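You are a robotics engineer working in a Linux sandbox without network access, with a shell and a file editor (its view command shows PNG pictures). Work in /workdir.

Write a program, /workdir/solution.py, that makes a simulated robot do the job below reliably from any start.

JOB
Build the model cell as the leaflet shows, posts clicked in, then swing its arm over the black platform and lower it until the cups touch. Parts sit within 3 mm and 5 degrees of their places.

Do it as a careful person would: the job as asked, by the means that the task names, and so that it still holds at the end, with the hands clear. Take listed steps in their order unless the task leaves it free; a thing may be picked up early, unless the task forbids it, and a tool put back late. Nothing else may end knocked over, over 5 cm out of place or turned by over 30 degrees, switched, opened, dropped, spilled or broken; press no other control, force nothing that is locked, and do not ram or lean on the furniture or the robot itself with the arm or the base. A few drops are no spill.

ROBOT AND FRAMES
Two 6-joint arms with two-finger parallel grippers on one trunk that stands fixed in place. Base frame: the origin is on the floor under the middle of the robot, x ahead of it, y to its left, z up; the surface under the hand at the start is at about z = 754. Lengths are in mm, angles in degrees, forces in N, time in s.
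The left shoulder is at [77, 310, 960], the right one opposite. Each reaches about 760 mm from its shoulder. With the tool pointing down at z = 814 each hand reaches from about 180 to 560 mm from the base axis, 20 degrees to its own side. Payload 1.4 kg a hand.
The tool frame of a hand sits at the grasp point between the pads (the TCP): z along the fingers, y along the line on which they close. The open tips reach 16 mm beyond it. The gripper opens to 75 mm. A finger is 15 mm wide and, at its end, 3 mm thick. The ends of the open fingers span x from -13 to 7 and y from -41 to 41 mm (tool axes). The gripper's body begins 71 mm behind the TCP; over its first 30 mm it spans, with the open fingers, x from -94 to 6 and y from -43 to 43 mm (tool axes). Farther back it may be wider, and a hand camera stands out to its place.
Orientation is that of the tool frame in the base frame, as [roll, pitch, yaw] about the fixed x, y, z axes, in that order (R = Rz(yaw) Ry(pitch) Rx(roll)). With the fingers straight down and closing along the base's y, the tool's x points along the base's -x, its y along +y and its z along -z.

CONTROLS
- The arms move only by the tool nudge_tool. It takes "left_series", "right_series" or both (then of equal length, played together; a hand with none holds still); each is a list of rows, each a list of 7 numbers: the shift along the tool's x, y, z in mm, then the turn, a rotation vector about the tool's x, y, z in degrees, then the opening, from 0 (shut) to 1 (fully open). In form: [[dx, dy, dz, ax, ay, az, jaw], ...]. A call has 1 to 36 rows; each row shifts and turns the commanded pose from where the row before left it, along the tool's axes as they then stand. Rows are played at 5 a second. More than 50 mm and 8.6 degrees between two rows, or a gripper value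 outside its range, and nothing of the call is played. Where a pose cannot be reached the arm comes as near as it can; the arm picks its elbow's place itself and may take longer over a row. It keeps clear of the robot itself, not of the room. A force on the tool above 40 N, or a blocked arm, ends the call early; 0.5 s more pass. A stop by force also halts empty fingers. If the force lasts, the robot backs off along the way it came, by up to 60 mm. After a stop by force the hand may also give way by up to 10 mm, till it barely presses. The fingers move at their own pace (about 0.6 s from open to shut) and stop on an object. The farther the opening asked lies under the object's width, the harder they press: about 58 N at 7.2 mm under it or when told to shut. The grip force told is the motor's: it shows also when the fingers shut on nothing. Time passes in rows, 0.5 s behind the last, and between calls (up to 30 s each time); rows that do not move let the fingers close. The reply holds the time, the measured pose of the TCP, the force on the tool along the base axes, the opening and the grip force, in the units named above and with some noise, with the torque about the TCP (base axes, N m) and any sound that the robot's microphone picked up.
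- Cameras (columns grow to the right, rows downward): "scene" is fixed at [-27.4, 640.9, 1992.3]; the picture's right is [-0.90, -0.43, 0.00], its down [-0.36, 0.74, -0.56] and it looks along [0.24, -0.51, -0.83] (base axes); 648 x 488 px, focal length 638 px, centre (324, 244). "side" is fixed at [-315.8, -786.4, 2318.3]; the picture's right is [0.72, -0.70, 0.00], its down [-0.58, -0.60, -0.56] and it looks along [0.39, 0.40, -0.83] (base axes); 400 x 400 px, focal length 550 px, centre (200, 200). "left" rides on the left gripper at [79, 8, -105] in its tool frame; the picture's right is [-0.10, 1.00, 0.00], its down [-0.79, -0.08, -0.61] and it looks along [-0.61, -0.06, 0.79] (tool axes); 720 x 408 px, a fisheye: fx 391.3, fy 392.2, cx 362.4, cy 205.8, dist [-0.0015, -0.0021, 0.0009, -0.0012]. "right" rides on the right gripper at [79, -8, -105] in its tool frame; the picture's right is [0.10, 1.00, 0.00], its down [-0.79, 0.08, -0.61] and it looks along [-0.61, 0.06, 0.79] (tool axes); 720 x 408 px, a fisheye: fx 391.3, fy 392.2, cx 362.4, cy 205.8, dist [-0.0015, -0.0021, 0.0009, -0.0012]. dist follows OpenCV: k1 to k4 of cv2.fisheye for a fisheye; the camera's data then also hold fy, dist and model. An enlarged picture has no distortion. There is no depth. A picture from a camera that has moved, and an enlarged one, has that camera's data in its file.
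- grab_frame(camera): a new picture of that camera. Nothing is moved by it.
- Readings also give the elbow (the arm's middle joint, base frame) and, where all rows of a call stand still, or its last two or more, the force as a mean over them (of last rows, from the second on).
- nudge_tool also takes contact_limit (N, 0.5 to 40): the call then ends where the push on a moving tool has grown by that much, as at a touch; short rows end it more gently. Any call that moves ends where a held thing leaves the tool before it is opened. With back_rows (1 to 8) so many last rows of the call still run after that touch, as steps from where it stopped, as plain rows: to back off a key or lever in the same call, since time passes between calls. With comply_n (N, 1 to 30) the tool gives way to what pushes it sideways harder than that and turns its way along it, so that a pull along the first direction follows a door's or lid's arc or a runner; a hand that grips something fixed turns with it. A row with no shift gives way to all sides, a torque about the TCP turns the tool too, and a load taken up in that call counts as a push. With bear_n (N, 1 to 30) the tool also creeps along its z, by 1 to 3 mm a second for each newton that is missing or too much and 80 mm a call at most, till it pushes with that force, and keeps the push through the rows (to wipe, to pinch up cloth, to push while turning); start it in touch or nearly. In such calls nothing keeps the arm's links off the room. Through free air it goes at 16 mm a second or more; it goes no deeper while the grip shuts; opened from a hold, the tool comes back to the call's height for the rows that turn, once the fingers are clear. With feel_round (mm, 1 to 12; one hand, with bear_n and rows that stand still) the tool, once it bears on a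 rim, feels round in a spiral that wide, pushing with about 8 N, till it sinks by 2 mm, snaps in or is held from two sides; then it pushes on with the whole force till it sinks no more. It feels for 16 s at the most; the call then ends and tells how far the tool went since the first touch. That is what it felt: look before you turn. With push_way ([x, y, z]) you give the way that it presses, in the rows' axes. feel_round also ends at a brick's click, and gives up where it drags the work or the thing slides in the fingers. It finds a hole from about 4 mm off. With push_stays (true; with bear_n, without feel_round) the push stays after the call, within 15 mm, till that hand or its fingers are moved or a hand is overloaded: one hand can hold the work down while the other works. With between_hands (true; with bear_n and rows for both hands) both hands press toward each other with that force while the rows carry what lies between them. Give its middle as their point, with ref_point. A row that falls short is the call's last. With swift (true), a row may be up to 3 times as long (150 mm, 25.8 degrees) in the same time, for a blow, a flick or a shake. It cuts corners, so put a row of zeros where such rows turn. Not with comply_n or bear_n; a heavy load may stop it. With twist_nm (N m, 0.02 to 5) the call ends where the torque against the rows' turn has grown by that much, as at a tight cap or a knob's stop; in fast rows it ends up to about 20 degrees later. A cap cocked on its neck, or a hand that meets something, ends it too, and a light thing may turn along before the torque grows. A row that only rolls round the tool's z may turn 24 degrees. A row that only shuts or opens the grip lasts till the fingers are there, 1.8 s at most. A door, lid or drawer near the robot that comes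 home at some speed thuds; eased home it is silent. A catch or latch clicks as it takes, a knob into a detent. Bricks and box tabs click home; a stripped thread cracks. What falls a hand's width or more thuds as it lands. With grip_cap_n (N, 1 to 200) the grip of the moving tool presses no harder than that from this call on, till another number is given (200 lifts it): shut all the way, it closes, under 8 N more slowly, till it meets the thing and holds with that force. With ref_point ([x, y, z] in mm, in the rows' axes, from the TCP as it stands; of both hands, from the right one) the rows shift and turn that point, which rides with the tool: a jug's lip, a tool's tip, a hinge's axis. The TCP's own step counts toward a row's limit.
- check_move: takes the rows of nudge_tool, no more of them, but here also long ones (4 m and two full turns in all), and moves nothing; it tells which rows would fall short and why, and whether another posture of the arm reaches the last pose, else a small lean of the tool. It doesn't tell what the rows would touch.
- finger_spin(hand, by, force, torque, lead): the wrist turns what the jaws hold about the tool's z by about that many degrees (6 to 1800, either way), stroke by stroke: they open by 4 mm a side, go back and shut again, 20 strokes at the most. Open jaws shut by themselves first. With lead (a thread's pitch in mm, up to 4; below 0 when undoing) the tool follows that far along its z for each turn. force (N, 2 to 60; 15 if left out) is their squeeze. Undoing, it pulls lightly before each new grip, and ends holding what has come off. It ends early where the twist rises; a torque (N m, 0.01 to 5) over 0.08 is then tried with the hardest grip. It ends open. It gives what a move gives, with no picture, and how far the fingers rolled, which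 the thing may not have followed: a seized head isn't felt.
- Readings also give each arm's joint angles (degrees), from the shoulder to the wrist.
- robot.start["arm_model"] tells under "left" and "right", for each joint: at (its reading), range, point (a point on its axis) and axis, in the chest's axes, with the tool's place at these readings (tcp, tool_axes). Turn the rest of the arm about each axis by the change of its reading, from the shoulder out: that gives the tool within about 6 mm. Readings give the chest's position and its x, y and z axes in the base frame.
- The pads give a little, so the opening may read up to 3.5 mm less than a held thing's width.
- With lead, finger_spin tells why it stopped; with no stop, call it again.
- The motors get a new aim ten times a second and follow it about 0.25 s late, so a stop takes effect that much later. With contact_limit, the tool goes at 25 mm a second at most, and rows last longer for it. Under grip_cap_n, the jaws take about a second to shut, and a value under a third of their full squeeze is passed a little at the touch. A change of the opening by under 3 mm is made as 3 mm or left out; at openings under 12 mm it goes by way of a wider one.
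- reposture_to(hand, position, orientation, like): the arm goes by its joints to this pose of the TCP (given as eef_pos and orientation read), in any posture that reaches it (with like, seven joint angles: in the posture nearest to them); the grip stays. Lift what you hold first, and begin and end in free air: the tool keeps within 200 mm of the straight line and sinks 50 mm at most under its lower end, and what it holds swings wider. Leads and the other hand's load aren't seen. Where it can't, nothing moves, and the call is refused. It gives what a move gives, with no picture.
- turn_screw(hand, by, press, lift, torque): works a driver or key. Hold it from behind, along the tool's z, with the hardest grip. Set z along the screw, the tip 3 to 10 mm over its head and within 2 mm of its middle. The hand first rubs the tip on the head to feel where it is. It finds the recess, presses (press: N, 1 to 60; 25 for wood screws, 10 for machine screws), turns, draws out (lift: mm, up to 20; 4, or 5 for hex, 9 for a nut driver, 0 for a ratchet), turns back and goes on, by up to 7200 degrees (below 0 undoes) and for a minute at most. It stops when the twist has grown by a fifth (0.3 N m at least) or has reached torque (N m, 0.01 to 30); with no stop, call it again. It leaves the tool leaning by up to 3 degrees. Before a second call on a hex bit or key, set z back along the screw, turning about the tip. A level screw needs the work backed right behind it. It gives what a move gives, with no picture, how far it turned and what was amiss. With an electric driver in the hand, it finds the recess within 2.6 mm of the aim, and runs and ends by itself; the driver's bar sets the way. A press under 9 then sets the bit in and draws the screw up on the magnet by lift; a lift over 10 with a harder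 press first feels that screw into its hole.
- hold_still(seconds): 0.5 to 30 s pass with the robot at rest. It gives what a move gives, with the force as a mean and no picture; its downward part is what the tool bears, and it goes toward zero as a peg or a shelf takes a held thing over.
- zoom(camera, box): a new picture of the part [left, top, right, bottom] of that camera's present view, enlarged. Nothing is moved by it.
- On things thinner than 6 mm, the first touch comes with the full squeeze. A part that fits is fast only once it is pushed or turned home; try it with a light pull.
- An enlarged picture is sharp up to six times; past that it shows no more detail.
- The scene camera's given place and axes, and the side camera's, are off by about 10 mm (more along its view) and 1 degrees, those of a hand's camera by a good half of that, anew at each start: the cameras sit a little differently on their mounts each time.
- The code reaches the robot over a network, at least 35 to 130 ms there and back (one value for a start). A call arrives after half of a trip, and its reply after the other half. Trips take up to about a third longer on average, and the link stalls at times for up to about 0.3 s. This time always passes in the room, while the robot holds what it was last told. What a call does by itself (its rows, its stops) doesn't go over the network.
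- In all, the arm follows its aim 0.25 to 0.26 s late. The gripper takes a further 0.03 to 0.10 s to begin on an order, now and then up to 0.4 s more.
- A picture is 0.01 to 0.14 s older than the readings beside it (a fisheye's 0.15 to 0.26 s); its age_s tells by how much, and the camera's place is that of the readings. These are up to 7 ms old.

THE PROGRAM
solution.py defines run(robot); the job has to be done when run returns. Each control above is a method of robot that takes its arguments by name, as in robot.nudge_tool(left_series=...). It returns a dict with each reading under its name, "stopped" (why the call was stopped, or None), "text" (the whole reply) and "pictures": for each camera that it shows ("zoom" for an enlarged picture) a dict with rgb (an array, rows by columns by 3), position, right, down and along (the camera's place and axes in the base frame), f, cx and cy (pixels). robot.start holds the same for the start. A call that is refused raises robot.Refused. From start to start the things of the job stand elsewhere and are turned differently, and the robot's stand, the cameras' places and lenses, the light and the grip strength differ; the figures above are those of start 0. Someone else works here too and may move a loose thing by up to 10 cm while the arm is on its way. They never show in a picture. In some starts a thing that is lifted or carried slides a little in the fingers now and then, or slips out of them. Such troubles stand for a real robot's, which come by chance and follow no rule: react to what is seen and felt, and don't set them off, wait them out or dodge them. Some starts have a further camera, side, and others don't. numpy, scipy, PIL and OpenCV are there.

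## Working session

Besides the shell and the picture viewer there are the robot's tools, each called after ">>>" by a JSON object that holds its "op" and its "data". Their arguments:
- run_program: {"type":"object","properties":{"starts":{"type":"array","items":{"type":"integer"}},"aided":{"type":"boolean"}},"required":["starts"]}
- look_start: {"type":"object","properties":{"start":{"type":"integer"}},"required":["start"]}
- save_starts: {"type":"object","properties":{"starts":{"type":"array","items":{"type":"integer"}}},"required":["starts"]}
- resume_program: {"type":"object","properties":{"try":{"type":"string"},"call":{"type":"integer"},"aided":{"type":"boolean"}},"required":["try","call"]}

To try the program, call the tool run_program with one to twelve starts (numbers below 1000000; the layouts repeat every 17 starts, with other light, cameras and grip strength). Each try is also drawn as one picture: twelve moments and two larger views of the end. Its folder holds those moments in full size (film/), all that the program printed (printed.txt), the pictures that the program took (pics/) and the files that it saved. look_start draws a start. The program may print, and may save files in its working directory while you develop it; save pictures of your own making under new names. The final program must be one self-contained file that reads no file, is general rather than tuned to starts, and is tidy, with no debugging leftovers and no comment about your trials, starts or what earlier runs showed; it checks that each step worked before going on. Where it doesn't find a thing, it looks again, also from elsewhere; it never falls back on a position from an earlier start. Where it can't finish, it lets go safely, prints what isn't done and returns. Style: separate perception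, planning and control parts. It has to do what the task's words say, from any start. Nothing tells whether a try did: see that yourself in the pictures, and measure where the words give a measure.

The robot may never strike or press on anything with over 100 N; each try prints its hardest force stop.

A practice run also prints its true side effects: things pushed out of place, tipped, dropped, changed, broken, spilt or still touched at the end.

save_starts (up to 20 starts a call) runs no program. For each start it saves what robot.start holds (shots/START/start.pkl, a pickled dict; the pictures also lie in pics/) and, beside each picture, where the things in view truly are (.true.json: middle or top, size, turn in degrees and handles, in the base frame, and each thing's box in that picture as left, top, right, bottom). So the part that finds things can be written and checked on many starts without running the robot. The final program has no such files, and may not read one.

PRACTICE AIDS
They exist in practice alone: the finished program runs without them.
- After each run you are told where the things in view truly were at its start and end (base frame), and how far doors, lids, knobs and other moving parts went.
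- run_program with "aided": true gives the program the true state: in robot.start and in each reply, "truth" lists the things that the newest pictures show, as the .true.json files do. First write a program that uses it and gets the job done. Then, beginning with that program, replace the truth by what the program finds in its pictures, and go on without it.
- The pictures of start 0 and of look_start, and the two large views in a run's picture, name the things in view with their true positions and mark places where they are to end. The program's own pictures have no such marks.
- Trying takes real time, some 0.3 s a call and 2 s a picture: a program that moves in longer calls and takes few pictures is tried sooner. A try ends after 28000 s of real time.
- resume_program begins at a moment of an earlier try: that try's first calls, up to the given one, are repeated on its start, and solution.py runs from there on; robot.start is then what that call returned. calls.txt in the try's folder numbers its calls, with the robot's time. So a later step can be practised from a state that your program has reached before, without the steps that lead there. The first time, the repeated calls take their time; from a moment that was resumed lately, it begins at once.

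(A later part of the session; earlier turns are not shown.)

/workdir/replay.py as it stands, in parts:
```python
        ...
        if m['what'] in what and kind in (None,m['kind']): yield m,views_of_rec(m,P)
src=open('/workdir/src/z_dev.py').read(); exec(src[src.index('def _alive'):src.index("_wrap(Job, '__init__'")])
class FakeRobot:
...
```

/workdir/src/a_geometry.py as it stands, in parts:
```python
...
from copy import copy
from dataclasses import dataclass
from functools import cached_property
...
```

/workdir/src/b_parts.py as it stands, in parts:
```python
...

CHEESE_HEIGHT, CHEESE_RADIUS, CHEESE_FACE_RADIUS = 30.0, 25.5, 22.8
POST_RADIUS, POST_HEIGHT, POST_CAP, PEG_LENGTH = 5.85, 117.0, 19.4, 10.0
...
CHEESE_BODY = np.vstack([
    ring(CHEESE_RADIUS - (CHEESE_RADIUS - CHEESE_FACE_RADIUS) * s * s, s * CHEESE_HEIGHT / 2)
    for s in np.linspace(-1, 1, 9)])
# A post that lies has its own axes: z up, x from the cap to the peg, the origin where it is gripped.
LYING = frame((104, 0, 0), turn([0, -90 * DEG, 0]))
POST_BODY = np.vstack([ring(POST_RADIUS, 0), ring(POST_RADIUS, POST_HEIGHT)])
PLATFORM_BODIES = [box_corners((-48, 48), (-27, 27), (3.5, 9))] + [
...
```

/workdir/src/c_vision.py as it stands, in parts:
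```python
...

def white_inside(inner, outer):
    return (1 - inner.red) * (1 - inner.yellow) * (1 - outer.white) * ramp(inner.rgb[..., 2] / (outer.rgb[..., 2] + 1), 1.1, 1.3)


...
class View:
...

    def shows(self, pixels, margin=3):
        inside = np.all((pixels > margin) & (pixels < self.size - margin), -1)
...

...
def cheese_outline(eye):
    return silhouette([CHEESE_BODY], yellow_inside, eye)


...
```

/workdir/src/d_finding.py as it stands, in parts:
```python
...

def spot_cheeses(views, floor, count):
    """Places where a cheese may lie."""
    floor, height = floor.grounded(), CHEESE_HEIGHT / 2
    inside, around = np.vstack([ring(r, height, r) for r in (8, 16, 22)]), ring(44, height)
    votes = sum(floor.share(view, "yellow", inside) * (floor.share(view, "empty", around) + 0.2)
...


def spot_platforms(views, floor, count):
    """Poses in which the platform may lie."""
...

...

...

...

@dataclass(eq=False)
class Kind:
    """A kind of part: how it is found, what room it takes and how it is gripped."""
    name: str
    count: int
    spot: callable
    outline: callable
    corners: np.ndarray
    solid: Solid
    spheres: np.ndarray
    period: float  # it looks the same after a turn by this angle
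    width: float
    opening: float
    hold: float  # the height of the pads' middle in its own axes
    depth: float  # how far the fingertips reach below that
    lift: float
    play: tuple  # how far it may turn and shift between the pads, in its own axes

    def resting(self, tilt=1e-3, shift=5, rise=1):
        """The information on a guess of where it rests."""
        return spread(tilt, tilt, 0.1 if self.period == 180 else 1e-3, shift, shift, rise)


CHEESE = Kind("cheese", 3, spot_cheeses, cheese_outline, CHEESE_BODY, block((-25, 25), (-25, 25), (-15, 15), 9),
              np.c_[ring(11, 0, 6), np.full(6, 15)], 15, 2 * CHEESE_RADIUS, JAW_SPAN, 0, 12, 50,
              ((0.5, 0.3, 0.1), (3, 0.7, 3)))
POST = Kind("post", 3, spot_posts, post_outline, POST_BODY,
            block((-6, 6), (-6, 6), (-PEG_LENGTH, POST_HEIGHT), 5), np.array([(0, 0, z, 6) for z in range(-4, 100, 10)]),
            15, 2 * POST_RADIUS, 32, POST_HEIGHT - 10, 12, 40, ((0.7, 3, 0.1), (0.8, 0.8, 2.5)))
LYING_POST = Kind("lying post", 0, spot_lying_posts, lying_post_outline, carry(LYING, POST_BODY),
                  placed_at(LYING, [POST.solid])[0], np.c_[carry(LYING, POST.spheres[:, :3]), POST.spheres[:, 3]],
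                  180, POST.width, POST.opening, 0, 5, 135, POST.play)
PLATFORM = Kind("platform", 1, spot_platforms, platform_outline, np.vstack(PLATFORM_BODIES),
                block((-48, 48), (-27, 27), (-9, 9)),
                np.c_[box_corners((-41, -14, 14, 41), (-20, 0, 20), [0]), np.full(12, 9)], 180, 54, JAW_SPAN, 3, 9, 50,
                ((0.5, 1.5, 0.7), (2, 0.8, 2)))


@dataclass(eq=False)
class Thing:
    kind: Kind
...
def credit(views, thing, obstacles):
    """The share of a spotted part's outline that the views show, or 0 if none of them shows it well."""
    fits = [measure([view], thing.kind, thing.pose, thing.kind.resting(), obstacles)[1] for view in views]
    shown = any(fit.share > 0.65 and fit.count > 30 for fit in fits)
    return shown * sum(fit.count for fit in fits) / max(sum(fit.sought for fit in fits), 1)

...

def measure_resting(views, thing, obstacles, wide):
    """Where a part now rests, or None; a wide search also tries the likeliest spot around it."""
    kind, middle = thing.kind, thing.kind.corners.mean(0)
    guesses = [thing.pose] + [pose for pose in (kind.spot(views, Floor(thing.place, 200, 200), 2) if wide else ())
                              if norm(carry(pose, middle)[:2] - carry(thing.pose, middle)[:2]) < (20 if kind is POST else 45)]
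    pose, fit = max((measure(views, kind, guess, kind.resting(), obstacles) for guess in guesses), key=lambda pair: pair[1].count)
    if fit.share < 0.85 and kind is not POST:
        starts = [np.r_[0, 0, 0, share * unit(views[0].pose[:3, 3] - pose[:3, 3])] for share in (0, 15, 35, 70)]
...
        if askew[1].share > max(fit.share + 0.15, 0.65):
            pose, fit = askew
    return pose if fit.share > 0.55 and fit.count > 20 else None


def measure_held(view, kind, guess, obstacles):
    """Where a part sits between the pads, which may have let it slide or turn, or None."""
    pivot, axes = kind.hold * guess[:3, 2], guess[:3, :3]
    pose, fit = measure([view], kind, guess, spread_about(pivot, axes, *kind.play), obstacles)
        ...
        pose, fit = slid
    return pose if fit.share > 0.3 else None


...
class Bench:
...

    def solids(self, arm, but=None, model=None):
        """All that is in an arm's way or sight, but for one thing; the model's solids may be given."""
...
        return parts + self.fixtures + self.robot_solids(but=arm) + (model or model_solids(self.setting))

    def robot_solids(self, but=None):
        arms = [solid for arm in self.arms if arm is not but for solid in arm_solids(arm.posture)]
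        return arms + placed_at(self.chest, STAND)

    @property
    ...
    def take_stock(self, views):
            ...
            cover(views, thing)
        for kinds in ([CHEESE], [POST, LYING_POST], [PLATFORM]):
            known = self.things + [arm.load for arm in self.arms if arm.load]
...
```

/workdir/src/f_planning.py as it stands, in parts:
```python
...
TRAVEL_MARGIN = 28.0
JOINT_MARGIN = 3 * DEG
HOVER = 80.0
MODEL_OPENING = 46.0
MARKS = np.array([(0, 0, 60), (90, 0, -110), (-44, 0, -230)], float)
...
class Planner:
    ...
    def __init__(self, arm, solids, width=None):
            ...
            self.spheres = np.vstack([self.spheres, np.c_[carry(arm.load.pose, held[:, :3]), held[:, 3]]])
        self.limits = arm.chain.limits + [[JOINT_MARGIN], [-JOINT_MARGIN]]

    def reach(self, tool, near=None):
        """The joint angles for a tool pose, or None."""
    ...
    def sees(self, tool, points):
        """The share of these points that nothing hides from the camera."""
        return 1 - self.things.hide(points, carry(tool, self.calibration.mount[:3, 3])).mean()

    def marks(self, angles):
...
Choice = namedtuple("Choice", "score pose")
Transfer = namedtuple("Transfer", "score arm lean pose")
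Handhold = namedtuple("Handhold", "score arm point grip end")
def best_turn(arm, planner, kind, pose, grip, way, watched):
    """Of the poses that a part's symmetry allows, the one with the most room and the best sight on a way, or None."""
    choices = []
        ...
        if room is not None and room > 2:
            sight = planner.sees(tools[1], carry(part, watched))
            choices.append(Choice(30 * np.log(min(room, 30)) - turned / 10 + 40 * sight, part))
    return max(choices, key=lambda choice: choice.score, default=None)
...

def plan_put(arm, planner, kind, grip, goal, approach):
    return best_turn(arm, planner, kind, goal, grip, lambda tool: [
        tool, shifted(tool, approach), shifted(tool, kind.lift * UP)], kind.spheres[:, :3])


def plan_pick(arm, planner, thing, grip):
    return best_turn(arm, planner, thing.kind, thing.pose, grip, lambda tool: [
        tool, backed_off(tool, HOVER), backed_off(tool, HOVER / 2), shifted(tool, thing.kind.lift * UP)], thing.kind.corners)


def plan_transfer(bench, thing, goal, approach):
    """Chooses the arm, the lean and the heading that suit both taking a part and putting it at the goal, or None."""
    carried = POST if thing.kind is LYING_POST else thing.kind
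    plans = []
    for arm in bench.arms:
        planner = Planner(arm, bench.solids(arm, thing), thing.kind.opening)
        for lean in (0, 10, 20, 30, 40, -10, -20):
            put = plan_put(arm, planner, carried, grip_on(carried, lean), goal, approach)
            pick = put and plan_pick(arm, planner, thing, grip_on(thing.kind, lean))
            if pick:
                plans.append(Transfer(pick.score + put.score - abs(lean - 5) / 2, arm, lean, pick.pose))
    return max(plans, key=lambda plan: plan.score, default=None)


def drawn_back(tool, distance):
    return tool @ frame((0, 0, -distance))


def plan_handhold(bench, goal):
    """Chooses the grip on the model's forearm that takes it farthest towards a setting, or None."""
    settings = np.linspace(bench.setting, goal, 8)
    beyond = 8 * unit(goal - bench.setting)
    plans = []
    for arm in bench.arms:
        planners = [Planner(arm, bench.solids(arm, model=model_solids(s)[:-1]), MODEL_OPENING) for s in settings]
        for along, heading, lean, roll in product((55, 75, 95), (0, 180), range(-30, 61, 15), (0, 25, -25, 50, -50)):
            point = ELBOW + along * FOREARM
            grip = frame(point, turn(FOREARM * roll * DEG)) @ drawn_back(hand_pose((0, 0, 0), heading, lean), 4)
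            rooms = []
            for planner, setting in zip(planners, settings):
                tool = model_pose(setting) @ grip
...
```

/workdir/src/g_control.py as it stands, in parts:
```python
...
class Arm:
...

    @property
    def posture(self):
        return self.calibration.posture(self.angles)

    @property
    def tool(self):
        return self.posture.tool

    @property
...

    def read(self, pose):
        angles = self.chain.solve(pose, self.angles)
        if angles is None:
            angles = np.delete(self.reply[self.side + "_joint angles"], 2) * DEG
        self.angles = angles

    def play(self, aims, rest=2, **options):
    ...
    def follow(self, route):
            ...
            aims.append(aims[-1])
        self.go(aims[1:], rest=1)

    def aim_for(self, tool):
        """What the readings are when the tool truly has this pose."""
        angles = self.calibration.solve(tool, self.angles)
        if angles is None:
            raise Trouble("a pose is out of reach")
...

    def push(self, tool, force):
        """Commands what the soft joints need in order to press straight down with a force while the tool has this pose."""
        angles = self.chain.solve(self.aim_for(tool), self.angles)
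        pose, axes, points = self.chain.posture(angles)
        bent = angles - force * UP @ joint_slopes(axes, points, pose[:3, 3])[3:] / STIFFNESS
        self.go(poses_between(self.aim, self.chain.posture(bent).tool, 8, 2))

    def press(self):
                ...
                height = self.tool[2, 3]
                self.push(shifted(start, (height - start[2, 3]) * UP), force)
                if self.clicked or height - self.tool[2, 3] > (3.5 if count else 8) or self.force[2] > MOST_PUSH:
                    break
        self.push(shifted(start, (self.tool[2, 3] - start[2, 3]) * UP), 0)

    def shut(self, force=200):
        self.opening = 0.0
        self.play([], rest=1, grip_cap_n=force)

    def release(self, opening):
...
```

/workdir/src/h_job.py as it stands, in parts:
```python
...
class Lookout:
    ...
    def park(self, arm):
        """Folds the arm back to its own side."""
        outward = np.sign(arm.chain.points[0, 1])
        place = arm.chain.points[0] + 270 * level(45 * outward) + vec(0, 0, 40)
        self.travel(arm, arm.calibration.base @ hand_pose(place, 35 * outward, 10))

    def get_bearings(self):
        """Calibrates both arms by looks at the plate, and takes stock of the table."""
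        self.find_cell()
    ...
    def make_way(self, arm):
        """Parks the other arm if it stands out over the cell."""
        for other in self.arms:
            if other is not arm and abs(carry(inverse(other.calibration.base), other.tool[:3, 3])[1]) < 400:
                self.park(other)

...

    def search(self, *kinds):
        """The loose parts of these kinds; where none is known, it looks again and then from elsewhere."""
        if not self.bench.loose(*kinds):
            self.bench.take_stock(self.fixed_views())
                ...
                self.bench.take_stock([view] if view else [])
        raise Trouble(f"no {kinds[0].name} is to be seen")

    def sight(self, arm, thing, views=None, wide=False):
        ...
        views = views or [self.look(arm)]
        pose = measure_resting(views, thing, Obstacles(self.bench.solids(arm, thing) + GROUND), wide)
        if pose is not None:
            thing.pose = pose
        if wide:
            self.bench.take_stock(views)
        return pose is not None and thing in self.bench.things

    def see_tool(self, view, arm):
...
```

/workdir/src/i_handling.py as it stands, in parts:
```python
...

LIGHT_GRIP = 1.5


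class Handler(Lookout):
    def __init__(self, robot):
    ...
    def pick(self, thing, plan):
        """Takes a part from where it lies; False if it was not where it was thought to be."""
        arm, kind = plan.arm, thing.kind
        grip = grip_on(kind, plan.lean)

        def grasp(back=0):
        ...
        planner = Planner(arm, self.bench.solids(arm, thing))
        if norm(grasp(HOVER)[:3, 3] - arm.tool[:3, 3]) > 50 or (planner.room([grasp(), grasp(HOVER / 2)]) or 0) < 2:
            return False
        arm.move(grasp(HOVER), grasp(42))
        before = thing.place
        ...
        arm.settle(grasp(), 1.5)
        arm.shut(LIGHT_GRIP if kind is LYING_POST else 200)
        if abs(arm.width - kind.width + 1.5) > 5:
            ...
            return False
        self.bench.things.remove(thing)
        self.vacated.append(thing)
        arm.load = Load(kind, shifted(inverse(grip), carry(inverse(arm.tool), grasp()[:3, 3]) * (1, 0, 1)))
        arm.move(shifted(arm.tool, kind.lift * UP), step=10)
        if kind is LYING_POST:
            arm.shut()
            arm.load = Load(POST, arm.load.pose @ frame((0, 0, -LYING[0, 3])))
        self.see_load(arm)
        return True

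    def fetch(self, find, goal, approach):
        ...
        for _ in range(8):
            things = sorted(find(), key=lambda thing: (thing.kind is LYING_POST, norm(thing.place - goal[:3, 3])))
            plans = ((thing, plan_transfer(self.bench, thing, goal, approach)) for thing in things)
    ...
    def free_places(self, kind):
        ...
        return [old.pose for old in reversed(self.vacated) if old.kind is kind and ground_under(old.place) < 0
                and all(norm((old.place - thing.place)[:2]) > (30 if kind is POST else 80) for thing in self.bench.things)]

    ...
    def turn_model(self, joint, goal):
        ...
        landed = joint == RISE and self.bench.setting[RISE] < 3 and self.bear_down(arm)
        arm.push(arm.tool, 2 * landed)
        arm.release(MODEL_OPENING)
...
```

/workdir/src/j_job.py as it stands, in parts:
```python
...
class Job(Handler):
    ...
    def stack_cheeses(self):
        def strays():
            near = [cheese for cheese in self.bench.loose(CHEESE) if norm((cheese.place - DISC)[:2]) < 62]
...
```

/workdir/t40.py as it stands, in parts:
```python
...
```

```bash
cd /workdir && cp -r src /tmp/src_backup_3 && python3 - <<'E'
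from sub import sub
# ---- parts
sub('b_parts.py','CHEESE_HEIGHT, CHEESE_RADIUS, CHEESE_FACE_RADIUS = 30.0, 25.5, 22.8','CHEESE_HEIGHT, CHEESE_RADIUS, CHEESE_FACE_RADIUS = 30.0, 25.7, 23.0')
sub('b_parts.py','s * CHEESE_HEIGHT / 2)','s * (CHEESE_HEIGHT / 2 + 0.15))')
sub('b_parts.py','''# A post that lies has its own axes: z up, x from the cap to the peg, the origin where it is gripped.
LYING = frame((104, 0, 0), turn([0, -90 * DEG, 0]))
''','''# Toppled parts have their own axes: z up, x along the part (from a post's cap to its peg), the origin where it is gripped.
ON_RIM = frame((0, 0, 0), turn([0, -90 * DEG, 0]))
LYING = shifted(ON_RIM, vec(105, 0, 0))
''')
# ---- vision
sub('c_vision.py','''def white_inside(''','''def sheen_inside(inner, outer):
    return (1 - outer.yellow) * (1 - inner.red) * (1 - inner.white) * ramp(inner.golden - outer.golden, -0.02, 0.05)


def white_inside(''')
sub('c_vision.py','''    return silhouette([CHEESE_BODY], yellow_inside, eye)
''','''    """The top is told apart because it looks grey from a low angle."""
    rim, = silhouette([CHEESE_BODY], yellow_inside, eye)
    top = rim.points[:, 2] > CHEESE_HEIGHT / 2
    return [part_of(rim, ~top), part_of(rim, top)._replace(cue=sheen_inside)]


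def rolled_cheese_outline(eye):
    return silhouette([carry(ON_RIM, CHEESE_BODY)], yellow_inside, eye)
''')
sub('c_vision.py','''    def shows(self''','''    def without(self, bodies):
        """A copy with some convex bodies left out."""
        view = copy(self)
        view.hidden = self.hidden.copy()
        for points in bodies:
            view.hide(points)
        return view

    def shows(self''')
# ---- finding
s=open('src/d_finding.py').read()
i=s.index('@dataclass(eq=False)\nclass Kind'); j=s.index('@dataclass(eq=False)\nclass Thing')
s=s[:i]+'''@dataclass(eq=False)
class Kind:
    """A kind of part: how it is found, what room it takes and how it is gripped."""
    name: str
    spot: callable
    outline: callable
    corners: np.ndarray
    solid: Solid
    spheres: np.ndarray
    period: float  # it looks the same after a turn by this angle
    width: float
    opening: float
    hold: float  # the height of the pads' middle in its own axes
    depth: float  # how far the fingertips reach below that
    lift: float
    grips: list  # the hand's headings and leans
    play: tuple  # how far it may turn and shift between the pads, in its own axes

    def resting(self, tilt=1e-3, shift=5, rise=1):
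        """The information on a guess of where it rests."""
        return spread(tilt, tilt, 0.1 if self.period >= 180 else 1e-3, shift, shift, rise)

    def toppled(self, pose, **changes):
        """The same part on its side."""
        return replace(self, corners=carry(pose, self.corners), solid=placed_at(pose, [self.solid])[0],
                       spheres=np.c_[carry(pose, self.spheres[:, :3]), self.spheres[:, 3]], hold=0, **changes)


GRIPS = [(0, lean) for lean in (0, 10, -10, 20, -20, 30, 40)]
CHEESE = Kind("cheese", spot_cheeses, cheese_outline, CHEESE_BODY, block((-25, 25), (-25, 25), (-15, 15), 9),
              np.c_[ring(11, 0, 6), np.full(6, 15)], period=15, width=51, opening=JAW_SPAN, hold=0, depth=12, lift=50,
              grips=GRIPS, play=((0.5, 0.3, 0.1), (3, 0.7, 3)))
POST = Kind("post", spot_posts, post_outline, POST_BODY, block((-6, 6), (-6, 6), (-PEG_LENGTH, POST_HEIGHT), 5),
            np.array([(0, 0, z, 6) for z in range(-4, 100, 10)]), period=15, width=12, opening=32, hold=POST_HEIGHT - 10,
            depth=12, lift=40, grips=GRIPS[:4], play=((0.7, 3, 0.1), (0.8, 0.8, 2.5)))
PLATFORM = Kind("platform", spot_platforms, platform_outline, np.vstack(PLATFORM_BODIES), block((-48, 48), (-27, 27), (-9, 9)),
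                np.c_[box_corners((-41, -14, 14, 41), (-20, 0, 20), [0]), np.full(12, 9)], period=180, width=54,
                opening=JAW_SPAN, hold=3, depth=9, lift=50, grips=GRIPS, play=((0.5, 1.5, 0.7), (2, 0.8, 2)))
ROLLED_CHEESE = CHEESE.toppled(ON_RIM, spot=spot_rolled_cheeses, outline=rolled_cheese_outline, period=180)
LYING_POST = POST.toppled(LYING, spot=spot_lying_posts, outline=lying_post_outline, period=360, depth=5.5, lift=60,
                          grips=[(180, -20), (180, -30), (180, -12), (0, 40), (0, 30)])
# Each part of the kit in the ways that it can rest, and how many there are of it.
KIT = {(CHEESE, ROLLED_CHEESE): 3, (POST, LYING_POST): 3, (PLATFORM,): 1}


def akin(kind):
    return next(kinds for kinds in KIT if kind in kinds)


'''+s[j:]
i=s.index('def measure_resting'); j=s.index('def measure_held')
s=s[:i]+'''def measure_resting(views, thing, obstacles, wide):
    """A part as it now rests, or None; a wide search also tries the likeliest spots around it."""
    guesses = [thing]
    for kind in akin(thing.kind) if wide else ():
        spotted = [Thing(kind, pose) for pose in kind.spot(views, Floor(thing.middle, 160, 160), 2)]
        guesses += [guess for guess in spotted if norm((guess.middle - thing.middle)[:2]) < (20 if kind is POST else 45)]
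    fits = [(guess.kind, *measure(views, guess.kind, guess.pose, guess.kind.resting(), obstacles)) for guess in guesses]
    kind, pose, fit = max(fits, key=lambda fit: fit[2].share * fit[2].count ** 0.25 * (1.1 if fit[0] is thing.kind else 1))
    if fit.share < 0.85 and kind is not POST:
        starts = [np.r_[0, 0, 0, share * unit(views[0].pose[:3, 3] - pose[:3, 3])] for share in (0, 15, 35, 70)]
        askew = measure(views, kind, pose, kind.resting(0.12, 10, 15), obstacles, starts)
        if askew[1].share > max(fit.share + 0.15, 0.65) and carry(askew[0], kind.corners)[:, 2].min() > TABLE_Z - 8:
            pose, fit = askew
    return Thing(kind, pose) if fit.share > 0.55 and fit.count > 15 else None


'''+s[j:]
i=s.index('        for kinds in ([CHEESE]')
s=s[:i]+'''        for kinds, count in KIT.items():
            for kind in kinds:
                parts = self.things + [arm.load for arm in self.arms if arm.load]
                self.add_spotted(views, floor, obstacles, kind, count - sum(part.kind in kinds for part in parts))

    def add_spotted(self, views, floor, obstacles, kind, wanted):
        """Puts the likeliest parts of a kind on the record, so many at most."""
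        taken = [thing.place for thing in self.things + self.mistaken if thing.kind is kind]
        spotted = [Thing(kind, pose) for pose in (kind.spot(views, floor, wanted + 3) if wanted > 0 else ())
                   if all(norm(pose[:3, 3] - place) > 25 for place in taken)]
        for thing in sorted(spotted, key=lambda thing: -credit(views, thing, obstacles))[:wanted]:
            if credit(views, thing, obstacles) > 0.45:
                self.things.append(thing)
                cover(views, thing)


'''
open('src/d_finding.py','w').write(s)
sub('d_finding.py','''    fits = [measure([view], thing.kind, thing.pose, thing.kind.resting(), obstacles)[1] for view in views]
''','''    fits = [measure([view], thing.kind, thing.pose, thing.kind.resting(), obstacles)[1]
            for view in views if view.shows(view.project(thing.middle))]
''')
sub('d_finding.py','''    @property
    def solid(self):''','''    @property
    def middle(self):
        return carry(self.pose, self.kind.corners.mean(0))

    @property
    def solid(self):''')
sub('d_finding.py','''def spot_platforms(''','''def spot_rolled_cheeses(views, floor, count):
    """Poses in which a cheese may stand on its rim."""
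    return [shifted(pose, (CHEESE_RADIUS - CHEESE_HEIGHT / 2) * UP) @ upright((0, 0, 0), heading)
            for pose in spot_cheeses(views, floor, min(count, 2), CHEESE_RADIUS) for heading in range(0, 180, 30)]


def spot_platforms(''')
sub('d_finding.py','''def spot_cheeses(views, floor, count):
    """Places where a cheese may lie."""
    floor, height = floor.grounded(), CHEESE_HEIGHT / 2
''','''def spot_cheeses(views, floor, count, height=CHEESE_HEIGHT / 2):
    """Places where a cheese may lie."""
    floor = floor.grounded()
''')
sub('d_finding.py','''    return [shifted(pose, (CHEESE_RADIUS - CHEESE_HEIGHT / 2) * UP) @ upright((0, 0, 0), heading)
            for pose in spot_cheeses(views, floor, min(count, 2), CHEESE_RADIUS) for heading in range(0, 180, 30)]''','''    places = spot_cheeses(views, floor, min(count, 2), CHEESE_RADIUS)
    return [place @ upright((0, 0, 0), heading) for place in places for heading in range(0, 180, 30)]''')
sub('d_finding.py','''    return pose if fit.share > 0.3 else None
''','''    return pose if fit.share > (0.55 if kind is POST else 0.25) else None
''')
sub('d_finding.py','''    def solids(self, arm, but=None, model=None):
        """All that is in an arm's way or sight, but for one thing; the model's solids may be given."""
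        parts = [thing.solid for thing in self.things if thing is not but]
        return parts + self.fixtures + self.robot_solids(but=arm) + (model or model_solids(self.setting))

    def robot_solids(self, but=None):
        arms = [solid for arm in self.arms if arm is not but for solid in arm_solids(arm.posture)]
        return arms + placed_at(self.chest, STAND)
''','''    def standing(self, but=None, model=None):
        """All that does not make way, but for one thing; the model's solids may be given."""
        parts = [thing.solid for thing in self.things if thing is not but]
        return parts + self.fixtures + placed_at(self.chest, STAND) + (model or model_solids(self.setting))

    def solids(self, arm, but=None):
        """All that is in an arm's way or sight, but for one thing."""
        return self.standing(but) + [solid for other in self.arms if other is not arm for solid in arm_solids(other.posture)]

    def robot_solids(self):
        return placed_at(self.chest, STAND) + [solid for arm in self.arms for solid in arm_solids(arm.posture)]
''')
sub('a_geometry.py','from dataclasses import dataclass','from dataclasses import dataclass, replace')
# ---- planning
sub('f_planning.py','''JOINT_MARGIN = 3 * DEG
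''','''JOINT_MARGIN = 3 * DEG
LEAST_ELBOW = 30 * DEG  # short of this the arm is nearly stretched out
''')
sub('f_planning.py','''[-JOINT_MARGIN]]
''','''[-JOINT_MARGIN]]
        self.limits[0, 2] = LEAST_ELBOW
''')
sub('f_planning.py','''        """The share of these points that nothing hides from the camera."""
        return 1 - self.things.hide(points, carry(tool, self.calibration.mount[:3, 3])).mean()
''','''        """The share of these points that the camera has in view."""
        camera = tool @ self.calibration.mount
        _, down, along = carry(inverse(camera), points).T
        return np.mean((abs(down) < 0.53 * along) & ~self.things.hide(points, camera[:3, 3]))
''')
sub('f_planning.py','"score arm lean pose"','"score arm lean grip pose"')
sub('f_planning.py','''            sight = planner.sees(tools[1], carry(part, watched))
            choices.append(Choice(30 * np.log(min(room, 30)) - turned / 10 + 40 * sight, part))''','''            sight = planner.sees(tools[watching], carry(part, kind.spheres[:, :3] if watching == 0 else kind.corners))
            choices.append(Choice(30 * np.log(min(room, 30)) - turned / 10 + 80 * sight ** 2, part))''')
s=open('src/f_planning.py').read()
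s=s.replace('''            sight = planner.sees(tools[watching], carry(part, kind.spheres[:, :3] if watching == 0 else kind.corners))
''','''            sight = planner.sees(tools[0], carry(part, watched))
''').replace('the most room and the best sight on a way, or None','the most room on a way and the best sight at its start')
i=s.index('def plan_put'); j=s.index('def drawn_back')
s=s[:i]+'''def plan_put(arm, planner, kind, grip, goal, approach):
    return best_turn(arm, planner, kind, goal, grip, lambda tool: [
        tool, shifted(tool, approach), shifted(tool, kind.lift * UP)], kind.spheres[:, :3])


def tipping(tool, grip):
    """Tool poses that tip a cheese on its rim so far that it falls flat."""
    way = 1 if grip[0, 2] > np.sin(15 * DEG) else -1
    return [tool @ inverse(grip) @ frame(5 * UP, turn(SIDEWAYS * way * angle * DEG)) @ grip for angle in (0, 25, 52)]


def plan_pick(arm, planner, thing, grip):
    def way(tool):
        after = tipping(tool, grip) if thing.kind is ROLLED_CHEESE else []
        return [backed_off(tool, HOVER), backed_off(tool, HOVER / 2), tool, shifted(tool, thing.kind.lift * UP), *after]

    return best_turn(arm, planner, thing.kind, thing.pose, grip, way, thing.kind.spheres[:, :3])


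def plan_transfer(bench, thing, goal, approach):
    """Chooses the arm and the grip that suit both taking a part and, unless it is toppled, putting it at the goal."""
    kind, plans = thing.kind, []
    for arm in bench.arms:
        planner = Planner(arm, bench.standing(thing), kind.opening)
        for heading, lean in kind.grips:
            grip = upright((0, 0, 0), heading) @ grip_on(kind, lean)
            put = plan_put(arm, planner, kind, grip, goal, approach) if kind is akin(kind)[0] else Choice(0, None)
            pick = put and plan_pick(arm, planner, thing, grip)
            if pick:
                plans.append(Transfer(pick.score + put.score - abs(lean - 5) * 0.7, arm, lean, grip, pick.pose))
    return max(plans, key=lambda plan: plan.score, default=None)


def plan_uprighting(bench, arm):
    """Tool poses in which a post that is held crosswise stands on the table while the hand turns up about its cap."""
    planner = Planner(arm, bench.solids(arm), POST.width)
    cap, down = carry(arm.load.pose, POST.hold * UP), -arm.load.pose[:3, 2]
    leans = np.linspace(np.arctan2(down[0], down[2]) / DEG, 5, 9)
    plans = []
    for x, y, aside in product(range(260, 600, 40), range(-420, 421, 60), (0, 35, -35)):
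        foot = carry(bench.chest, (x, y, 0)) * (1, 1, 0) + TABLE_Z * UP
        post = upright(foot + PEG_LENGTH * UP, heading_of(foot - arm.foot) + aside)
        gap = planner.things.gap(np.c_[carry(post, POST.spheres[:, :3]), POST.spheres[:, 3]])
        if gap > 30 and ground_under(foot + ring(30, 0, 8)).max() < 0 and norm(foot - arm.foot) < 620:
            tools = [post @ hand_pose(POST.hold * UP, 0, lean) @ frame(-cap) for lean in leans]
            room = planner.room([shifted(tools[0], 25 * UP), *tools[::2]]) or 0
            if room > 10:
                plans.append((min(room, 35) - norm(foot - arm.tool[:3, 3]) / 30 - abs(aside) / 10, post, tools))
    if not plans:
        raise Trouble("there is no room to stand a post up")
    return max(plans, key=lambda plan: plan[0])[1:]


'''+s[j:]
open('src/f_planning.py','w').write(s)
sub('f_planning.py','bench.solids(arm, model=model_solids(s)[:-1])','bench.standing(model=model_solids(s)[:-1])')
# ---- control
sub('g_control.py','''    def read(self, pose):
        angles = self.chain.solve(pose, self.angles)
        if angles is None:
            angles = np.delete(self.reply[self.side + "_joint angles"], 2) * DEG
        self.angles = angles
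''','''    def read(self, pose):
        """Sets the joint angles by the tool's pose, which is read more finely than they are."""
        coarse = np.delete(self.reply[self.side + "_joint angles"], 2) * DEG
        fine = self.chain.solve(pose, coarse)
        self.angles = coarse if fine is None else fine
''')
sub('g_control.py','''        self.go(aims[1:], rest=1)
''','''        self.go(aims[1:], rest=1)
        if self.astray:
            self.go([], rest=4)
        if self.astray:
            self.aim = self.reading
''')
sub('g_control.py','''    @property
    def foot(self):''','''    @property
    def astray(self):
        """Whether the arm is farther from its command than it comes to rest, as after a stop, which resets the command."""
        miss = step_between(self.aim, self.reading)
        return norm(miss[3:]) > 6.5 or norm(miss[:3]) > 1.1 * DEG

    @property
    def foot(self):''')
sub('g_control.py','''    def shut(self, force=200):
        self.opening = 0.0
        self.play([], rest=1, grip_cap_n=force)
''','''    def shut(self):
        self.opening = 0.0
        self.play([], rest=1)
''')
sub('g_control.py','''    def push(self, tool, force):
        """Commands what the soft joints need in order to press straight down with a force while the tool has this pose."""
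        angles = self.chain.solve(self.aim_for(tool), self.angles)
        pose, axes, points = self.chain.posture(angles)
        bent = angles - force * UP @ joint_slopes(axes, points, pose[:3, 3])[3:] / STIFFNESS
        self.go(poses_between(self.aim, self.chain.posture(bent).tool, 8, 2))
''','''    def push(self, force, *tools):
        """Commands what the soft joints need in order to press straight down with a force while the tool has these poses."""
        aims, angles = [self.aim], self.angles
        for tool in tools:
            angles = self.chain.solve(self.aim_for(tool), angles)
            pose, axes, points = self.chain.posture(angles)
            bent = angles - force * UP @ joint_slopes(axes, points, pose[:3, 3])[3:] / STIFFNESS
            aims += poses_between(aims[-1], self.chain.posture(bent).tool, 8, 3)
        self.go(aims[1:])
''')
sub('g_control.py','self.push(shifted(start, (height - start[2, 3]) * UP), force)','self.push(force, shifted(start, (height - start[2, 3]) * UP))')
sub('g_control.py','self.push(shifted(start, (self.tool[2, 3] - start[2, 3]) * UP), 0)','self.push(0, shifted(start, (self.tool[2, 3] - start[2, 3]) * UP))')
# ---- lookout
sub('h_job.py','''        """Folds the arm back to its own side."""
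        outward = np.sign(arm.chain.points[0, 1])
        place = arm.chain.points[0] + 270 * level(45 * outward) + vec(0, 0, 40)
        self.travel(arm, arm.calibration.base @ hand_pose(place, 35 * outward, 10))
''','''        """Folds the arm back to its own side."""
        outward = np.sign(arm.chain.points[0, 1])
        place = arm.chain.points[0] + 270 * level(45 * outward) + vec(0, 0, 40)
        tool = arm.calibration.base @ hand_pose(place, 35 * outward, 10)
        if norm(tool[:3, 3] - arm.tool[:3, 3]) > 25:
            self.travel(arm, tool)
''')
sub('h_job.py','''        """Parks the other arm if it stands out over the cell."""
        for other in self.arms:
            if other is not arm and abs(carry(inverse(other.calibration.base), other.tool[:3, 3])[1]) < 400:
''','''        for other in self.arms:
            if other is not arm:
''')
sub('h_job.py','''    def search(self, *kinds):
        """The loose parts of these kinds; where none is known, it looks again and then from elsewhere."""
''','''    def search(self, kind):
        """The loose parts of a kind, however they rest; where none is known, it looks again and then from elsewhere."""
        kinds = akin(kind)
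''')
sub('h_job.py','no {kinds[0].name} is','no {kind.name} is')
sub('h_job.py','''        pose = measure_resting(views, thing, Obstacles(self.bench.solids(arm, thing) + GROUND), wide)
        if pose is not None:
            thing.pose = pose
        if wide:
            self.bench.take_stock(views)
        return pose is not None and thing in self.bench.things
''','''        others = [carry(other.pose, CHEESE.corners) for other in self.bench.things if other.kind is CHEESE and other is not thing]
        found = measure_resting([view.without(others) for view in views], thing,
                                Obstacles(self.bench.solids(arm, thing) + GROUND), wide)
        if found:
            thing.kind, thing.pose = found.kind, found.pose
        if wide:
            self.bench.take_stock(views)
        return bool(found) and thing in self.bench.things
''')
# ---- handling
sub('i_handling.py','''LIGHT_GRIP = 1.5


''','''
''')
sub('i_handling.py','''        arm, kind = plan.arm, thing.kind
        grip = grip_on(kind, plan.lean)
''','''        arm, kind, grip = plan.arm, thing.kind, plan.grip
''')
sub('i_handling.py','''        if norm(grasp(HOVER)[:3, 3] - arm.tool[:3, 3]) > 50 or (planner.room([grasp(), grasp(HOVER / 2)]) or 0) < 2:
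            return False
''','''        miss = step_between(arm.tool, grasp(HOVER))
        if thing.kind is not kind or norm(miss[3:]) > 50 or norm(miss[:3]) > 25 * DEG or (planner.room([grasp()]) or 0) < 2:
            return False
''')
sub('i_handling.py','arm.shut(LIGHT_GRIP if kind is LYING_POST else 200)','arm.shut()')
sub('i_handling.py','''        self.bench.things.remove(thing)
        self.vacated.append(thing)
        arm.load = Load(kind, shifted(inverse(grip), carry(inverse(arm.tool), grasp()[:3, 3]) * (1, 0, 1)))
        arm.move(shifted(arm.tool, kind.lift * UP), step=10)
        if kind is LYING_POST:
            arm.shut()
            arm.load = Load(POST, arm.load.pose @ frame((0, 0, -LYING[0, 3])))
        self.see_load(arm)
        return True
''','''        if kind is ROLLED_CHEESE:
            arm.move(*tipping(grasp(), grip))
            self.let_go(arm, kind)
            thing.kind, thing.pose = CHEESE, frame(thing.place - (CHEESE_RADIUS - CHEESE_HEIGHT / 2) * UP)
            return False
        self.bench.things.remove(thing)
        self.vacated.append(thing)
        arm.load = Load(kind, shifted(inverse(grip), carry(inverse(arm.tool), grasp()[:3, 3]) * (1, 0, 1)))
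        arm.move(shifted(arm.tool, kind.lift * UP), step=10)
        if kind is LYING_POST:
            arm.load = Load(POST, arm.load.pose @ LYING)
            self.stand_up(arm)
        self.see_load(arm)
        return True

    def stand_up(self, arm):
        """Turns a post that is held crosswise between the pads, with its peg pressed on the table."""
        post, tools = plan_uprighting(self.bench, arm)
        self.travel(arm, shifted(tools[0], 25 * UP))
        arm.move(tools[0], step=5)
        arm.push(9, *tools)
        arm.push(0, arm.tool)
        arm.load.pose = inverse(tools[-1]) @ post
        arm.move(shifted(arm.tool, POST.lift * UP), step=10)
''')
sub('i_handling.py','(thing.kind is LYING_POST, norm(','(akin(thing.kind).index(thing.kind), norm(')
sub('i_handling.py','> (30 if kind is POST else 80) for','> kind.width for')
sub('i_handling.py','arm.push(arm.tool, 2 * landed)','arm.push(2 * landed, arm.tool)')
# ---- job
sub('j_job.py','self.search(POST, LYING_POST)','self.search(POST)')
sub('j_job.py','if layer == CHEESE.count:','if layer == KIT[akin(CHEESE)]:')
sub('j_job.py','len(self.bench.built(POST)) < POST.count','len(self.bench.built(POST)) < len(HOLES)')
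sub('j_job.py','self.bench.loose(CHEESE) if','self.bench.loose(*akin(CHEESE)) if')
# ---- dev
sub('z_dev.py',"_report('resting', r, views, thing.kind, thing.pose, ob, wide=wide)","_report('resting', r and r.pose, views, (r or thing).kind, thing.pose, ob, wide=wide)")
sub('z_dev.py',"_n['fits'][-3:]","_n['fits']")
sub('z_dev.py',"for p, f in fits], _truth(kind.name","for p, f in sorted(fits, key=lambda x: -x[1].share)[:3]], _truth(kind.name")
sub('z_dev.py',"return ('kind', o.name)","return ('kind', _kname(o))")
sub('z_dev.py',"def _hl(T):","def _kname(k): return next(n.lower() for n, v in globals().items() if v is k)\ndef _hl(T):")
sub('z_dev.py',"_log('  ' + what, kind.name,","_log('  ' + what, _kname(kind),")
sub('z_dev.py',"kind=kind.name,","kind=_kname(kind),")
sub('z_dev.py',"(x.kind.name[:2],","(_kname(x.kind)[:2],")
sub('z_dev.py',"_log(' plan', th.kind.name,","_log(' plan', _kname(th.kind),")
sub('z_dev.py',"_n['call'] += 1; r = f(**kw)","_n['call'] += 1\n            if _n['call'] > _MOST or _n.get('troubles', 0) > _TROUBLES: raise RuntimeError('dev cap')\n            r = f(**kw)")
sub('z_dev.py',"_out = open(","_MOST, _TROUBLES = 480, 4\n_out = open(")
sub('z_dev.py',"def _trouble(s, *a): _ti(s, *a);","def _trouble(s, *a): _ti(s, *a); _n['troubles'] = _n.get('troubles', 0) + 1;")
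E
./build.sh; python3 -m pyflakes solution.py 2>/dev/null | head; python3 t40.py
cat > t45.py <<'E'
from ideal import *
import sys
for s in range(17):
    b,pv=ideal(s); t0=time.time(); out=[]
    def sh(p): return '%d%s%d'%(p.score,p.arm.side[0],p.lean) if p else 'NONE'
    for k in range(3):
        c=sorted(b.loose(CHEESE),key=lambda t:norm(t.place-DISC))
        if not c: break
        g=frame(DISC+(k+.5)*30*UP); out.append(sh(plan_transfer(b,c[0],g,25*UP))); c[0].pose=g; c[0].built=True
    for h,p in zip(HOLES,b.loose(POST)):
        out.append(sh(plan_transfer(b,p,frame(h),post_approach(unit(h-DISC))))); p.pose=frame(h); p.built=True
    for p in b.loose(PLATFORM): out.append(sh(plan_transfer(b,p,upright(NEST+9*UP,NEST_HEADING+90),30*UP)))
    print(s,pv[:2],*out,'%.0f'%(time.time()-t0),flush=True)
E
python3 t45.py
```

```text
2219 solution.py
[('cheese', 128.0, 272.0, 1.0, 0), ('cheese', -116.0, 340.0, 1.0, 0), ('cheese', -216.0, 384.0, 1.0, 0), ('post', 44.0, 344.0, 0.0, 0), ('post', 44.0, 296.0, 0.0, 0), ('platform', -144.0, -336.0, -5.0, 140), ('post', 63.0, 76.0, 6.0, 150)]
0 [ 395. -175.] 352r0 222r-10 328l10 293l0 314l0 305l10 348r0 14
1 [445. -75.] 346l0 301l20 335l10 287l10 311l0 310l10 339r0 14
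2 [ 445. -125.] 347l0 293l30 305l-10 289l10 312l10 310l10 347r10 17
3 [ 445. -175.] 332l30 329l20 337l10 266l-10 313l10 301l10 317r-10 16
4 [ 395. -175.] 316r-20 330l20 334l10 293l0 314l0 305l10 343r10 16
5 [445. -75.] 333l-10 327l0 331l20 287l10 311l0 310l10 346r10 16
6 [445. -25.] 347l0 331l10 338l10 283l10 309l0 311l10 348r10 18
7 [495. -75.] 353r10 330l0 338l10 239l20 304l10 311l10 317r20 16
8 [495. -25.] 349l0 321l30 310l30 277l10 304l10 311l10 349r10 15
9 [ 445. -125.] 354r0 322l30 332l10 289l10 312l10 310l10 349r10 14
10 [ 445. -125.] 351r10 293r-10 334l10 289l10 312l10 310l10 351r10 15
11 [495. -25.] 349l0 332l10 306l30 277l10 304l10 311l10 350r10 13
12 [395. -75.] 344l0 329l20 337l10 288l10 311l0 309l10 346r10 15
13 [ 395. -175.] 355r0 326l20 334l10 293l0 314l0 305l10 344r0 16
14 [445.  25.] 333l-10 332l10 331l20 282l10 308l0 311l10 339r10 14
15 [ 445. -175.] 312l20 332r0 337l10 266l-10 313l10 301l10 347r10 15
16 [ 445. -175.] 353r10 325l20 337l10 266l-10 313l10 301l10 354r10 16
```

```bash
cd /workdir; ls; wc -l src/*.py
```

```text
__pycache__
body.py
build.sh
calib0.py
calib1.py
calib2.py
crop.py
dev.py
e1.py
e2.py
e3.py
e4.py
e5.py
e6.py
e7.py
e8.py
exp.sh
fixedcams.pkl
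geo.py
ideal.py
lg.py
lib.py
mkset.py
mont.py
pics
poses.pkl
reg.py
replay.py
runs
set.pkl
shots
solution.py
src
start0
sub.py
t1.py
t10.py
t11.py
t12.py
t2.py
t20.py
t21.py
t22.py
t3.py
t30.py
t31.py
t32.py
t33.py
t4.py
t40.py
t41.py
t42.py
t43.py
t44.py
t45.py
t5.py
t6.py
t7.py
t8.py
t9.py
tr.py
v
   191 src/a_geometry.py
   116 src/b_parts.py
   362 src/c_vision.py
   364 src/d_finding.py
   118 src/e_kinematics.py
   238 src/f_planning.py
   188 src/g_control.py
   167 src/h_job.py
   212 src/i_handling.py
   143 src/j_job.py
   120 src/z_dev.py
  2219 total
```

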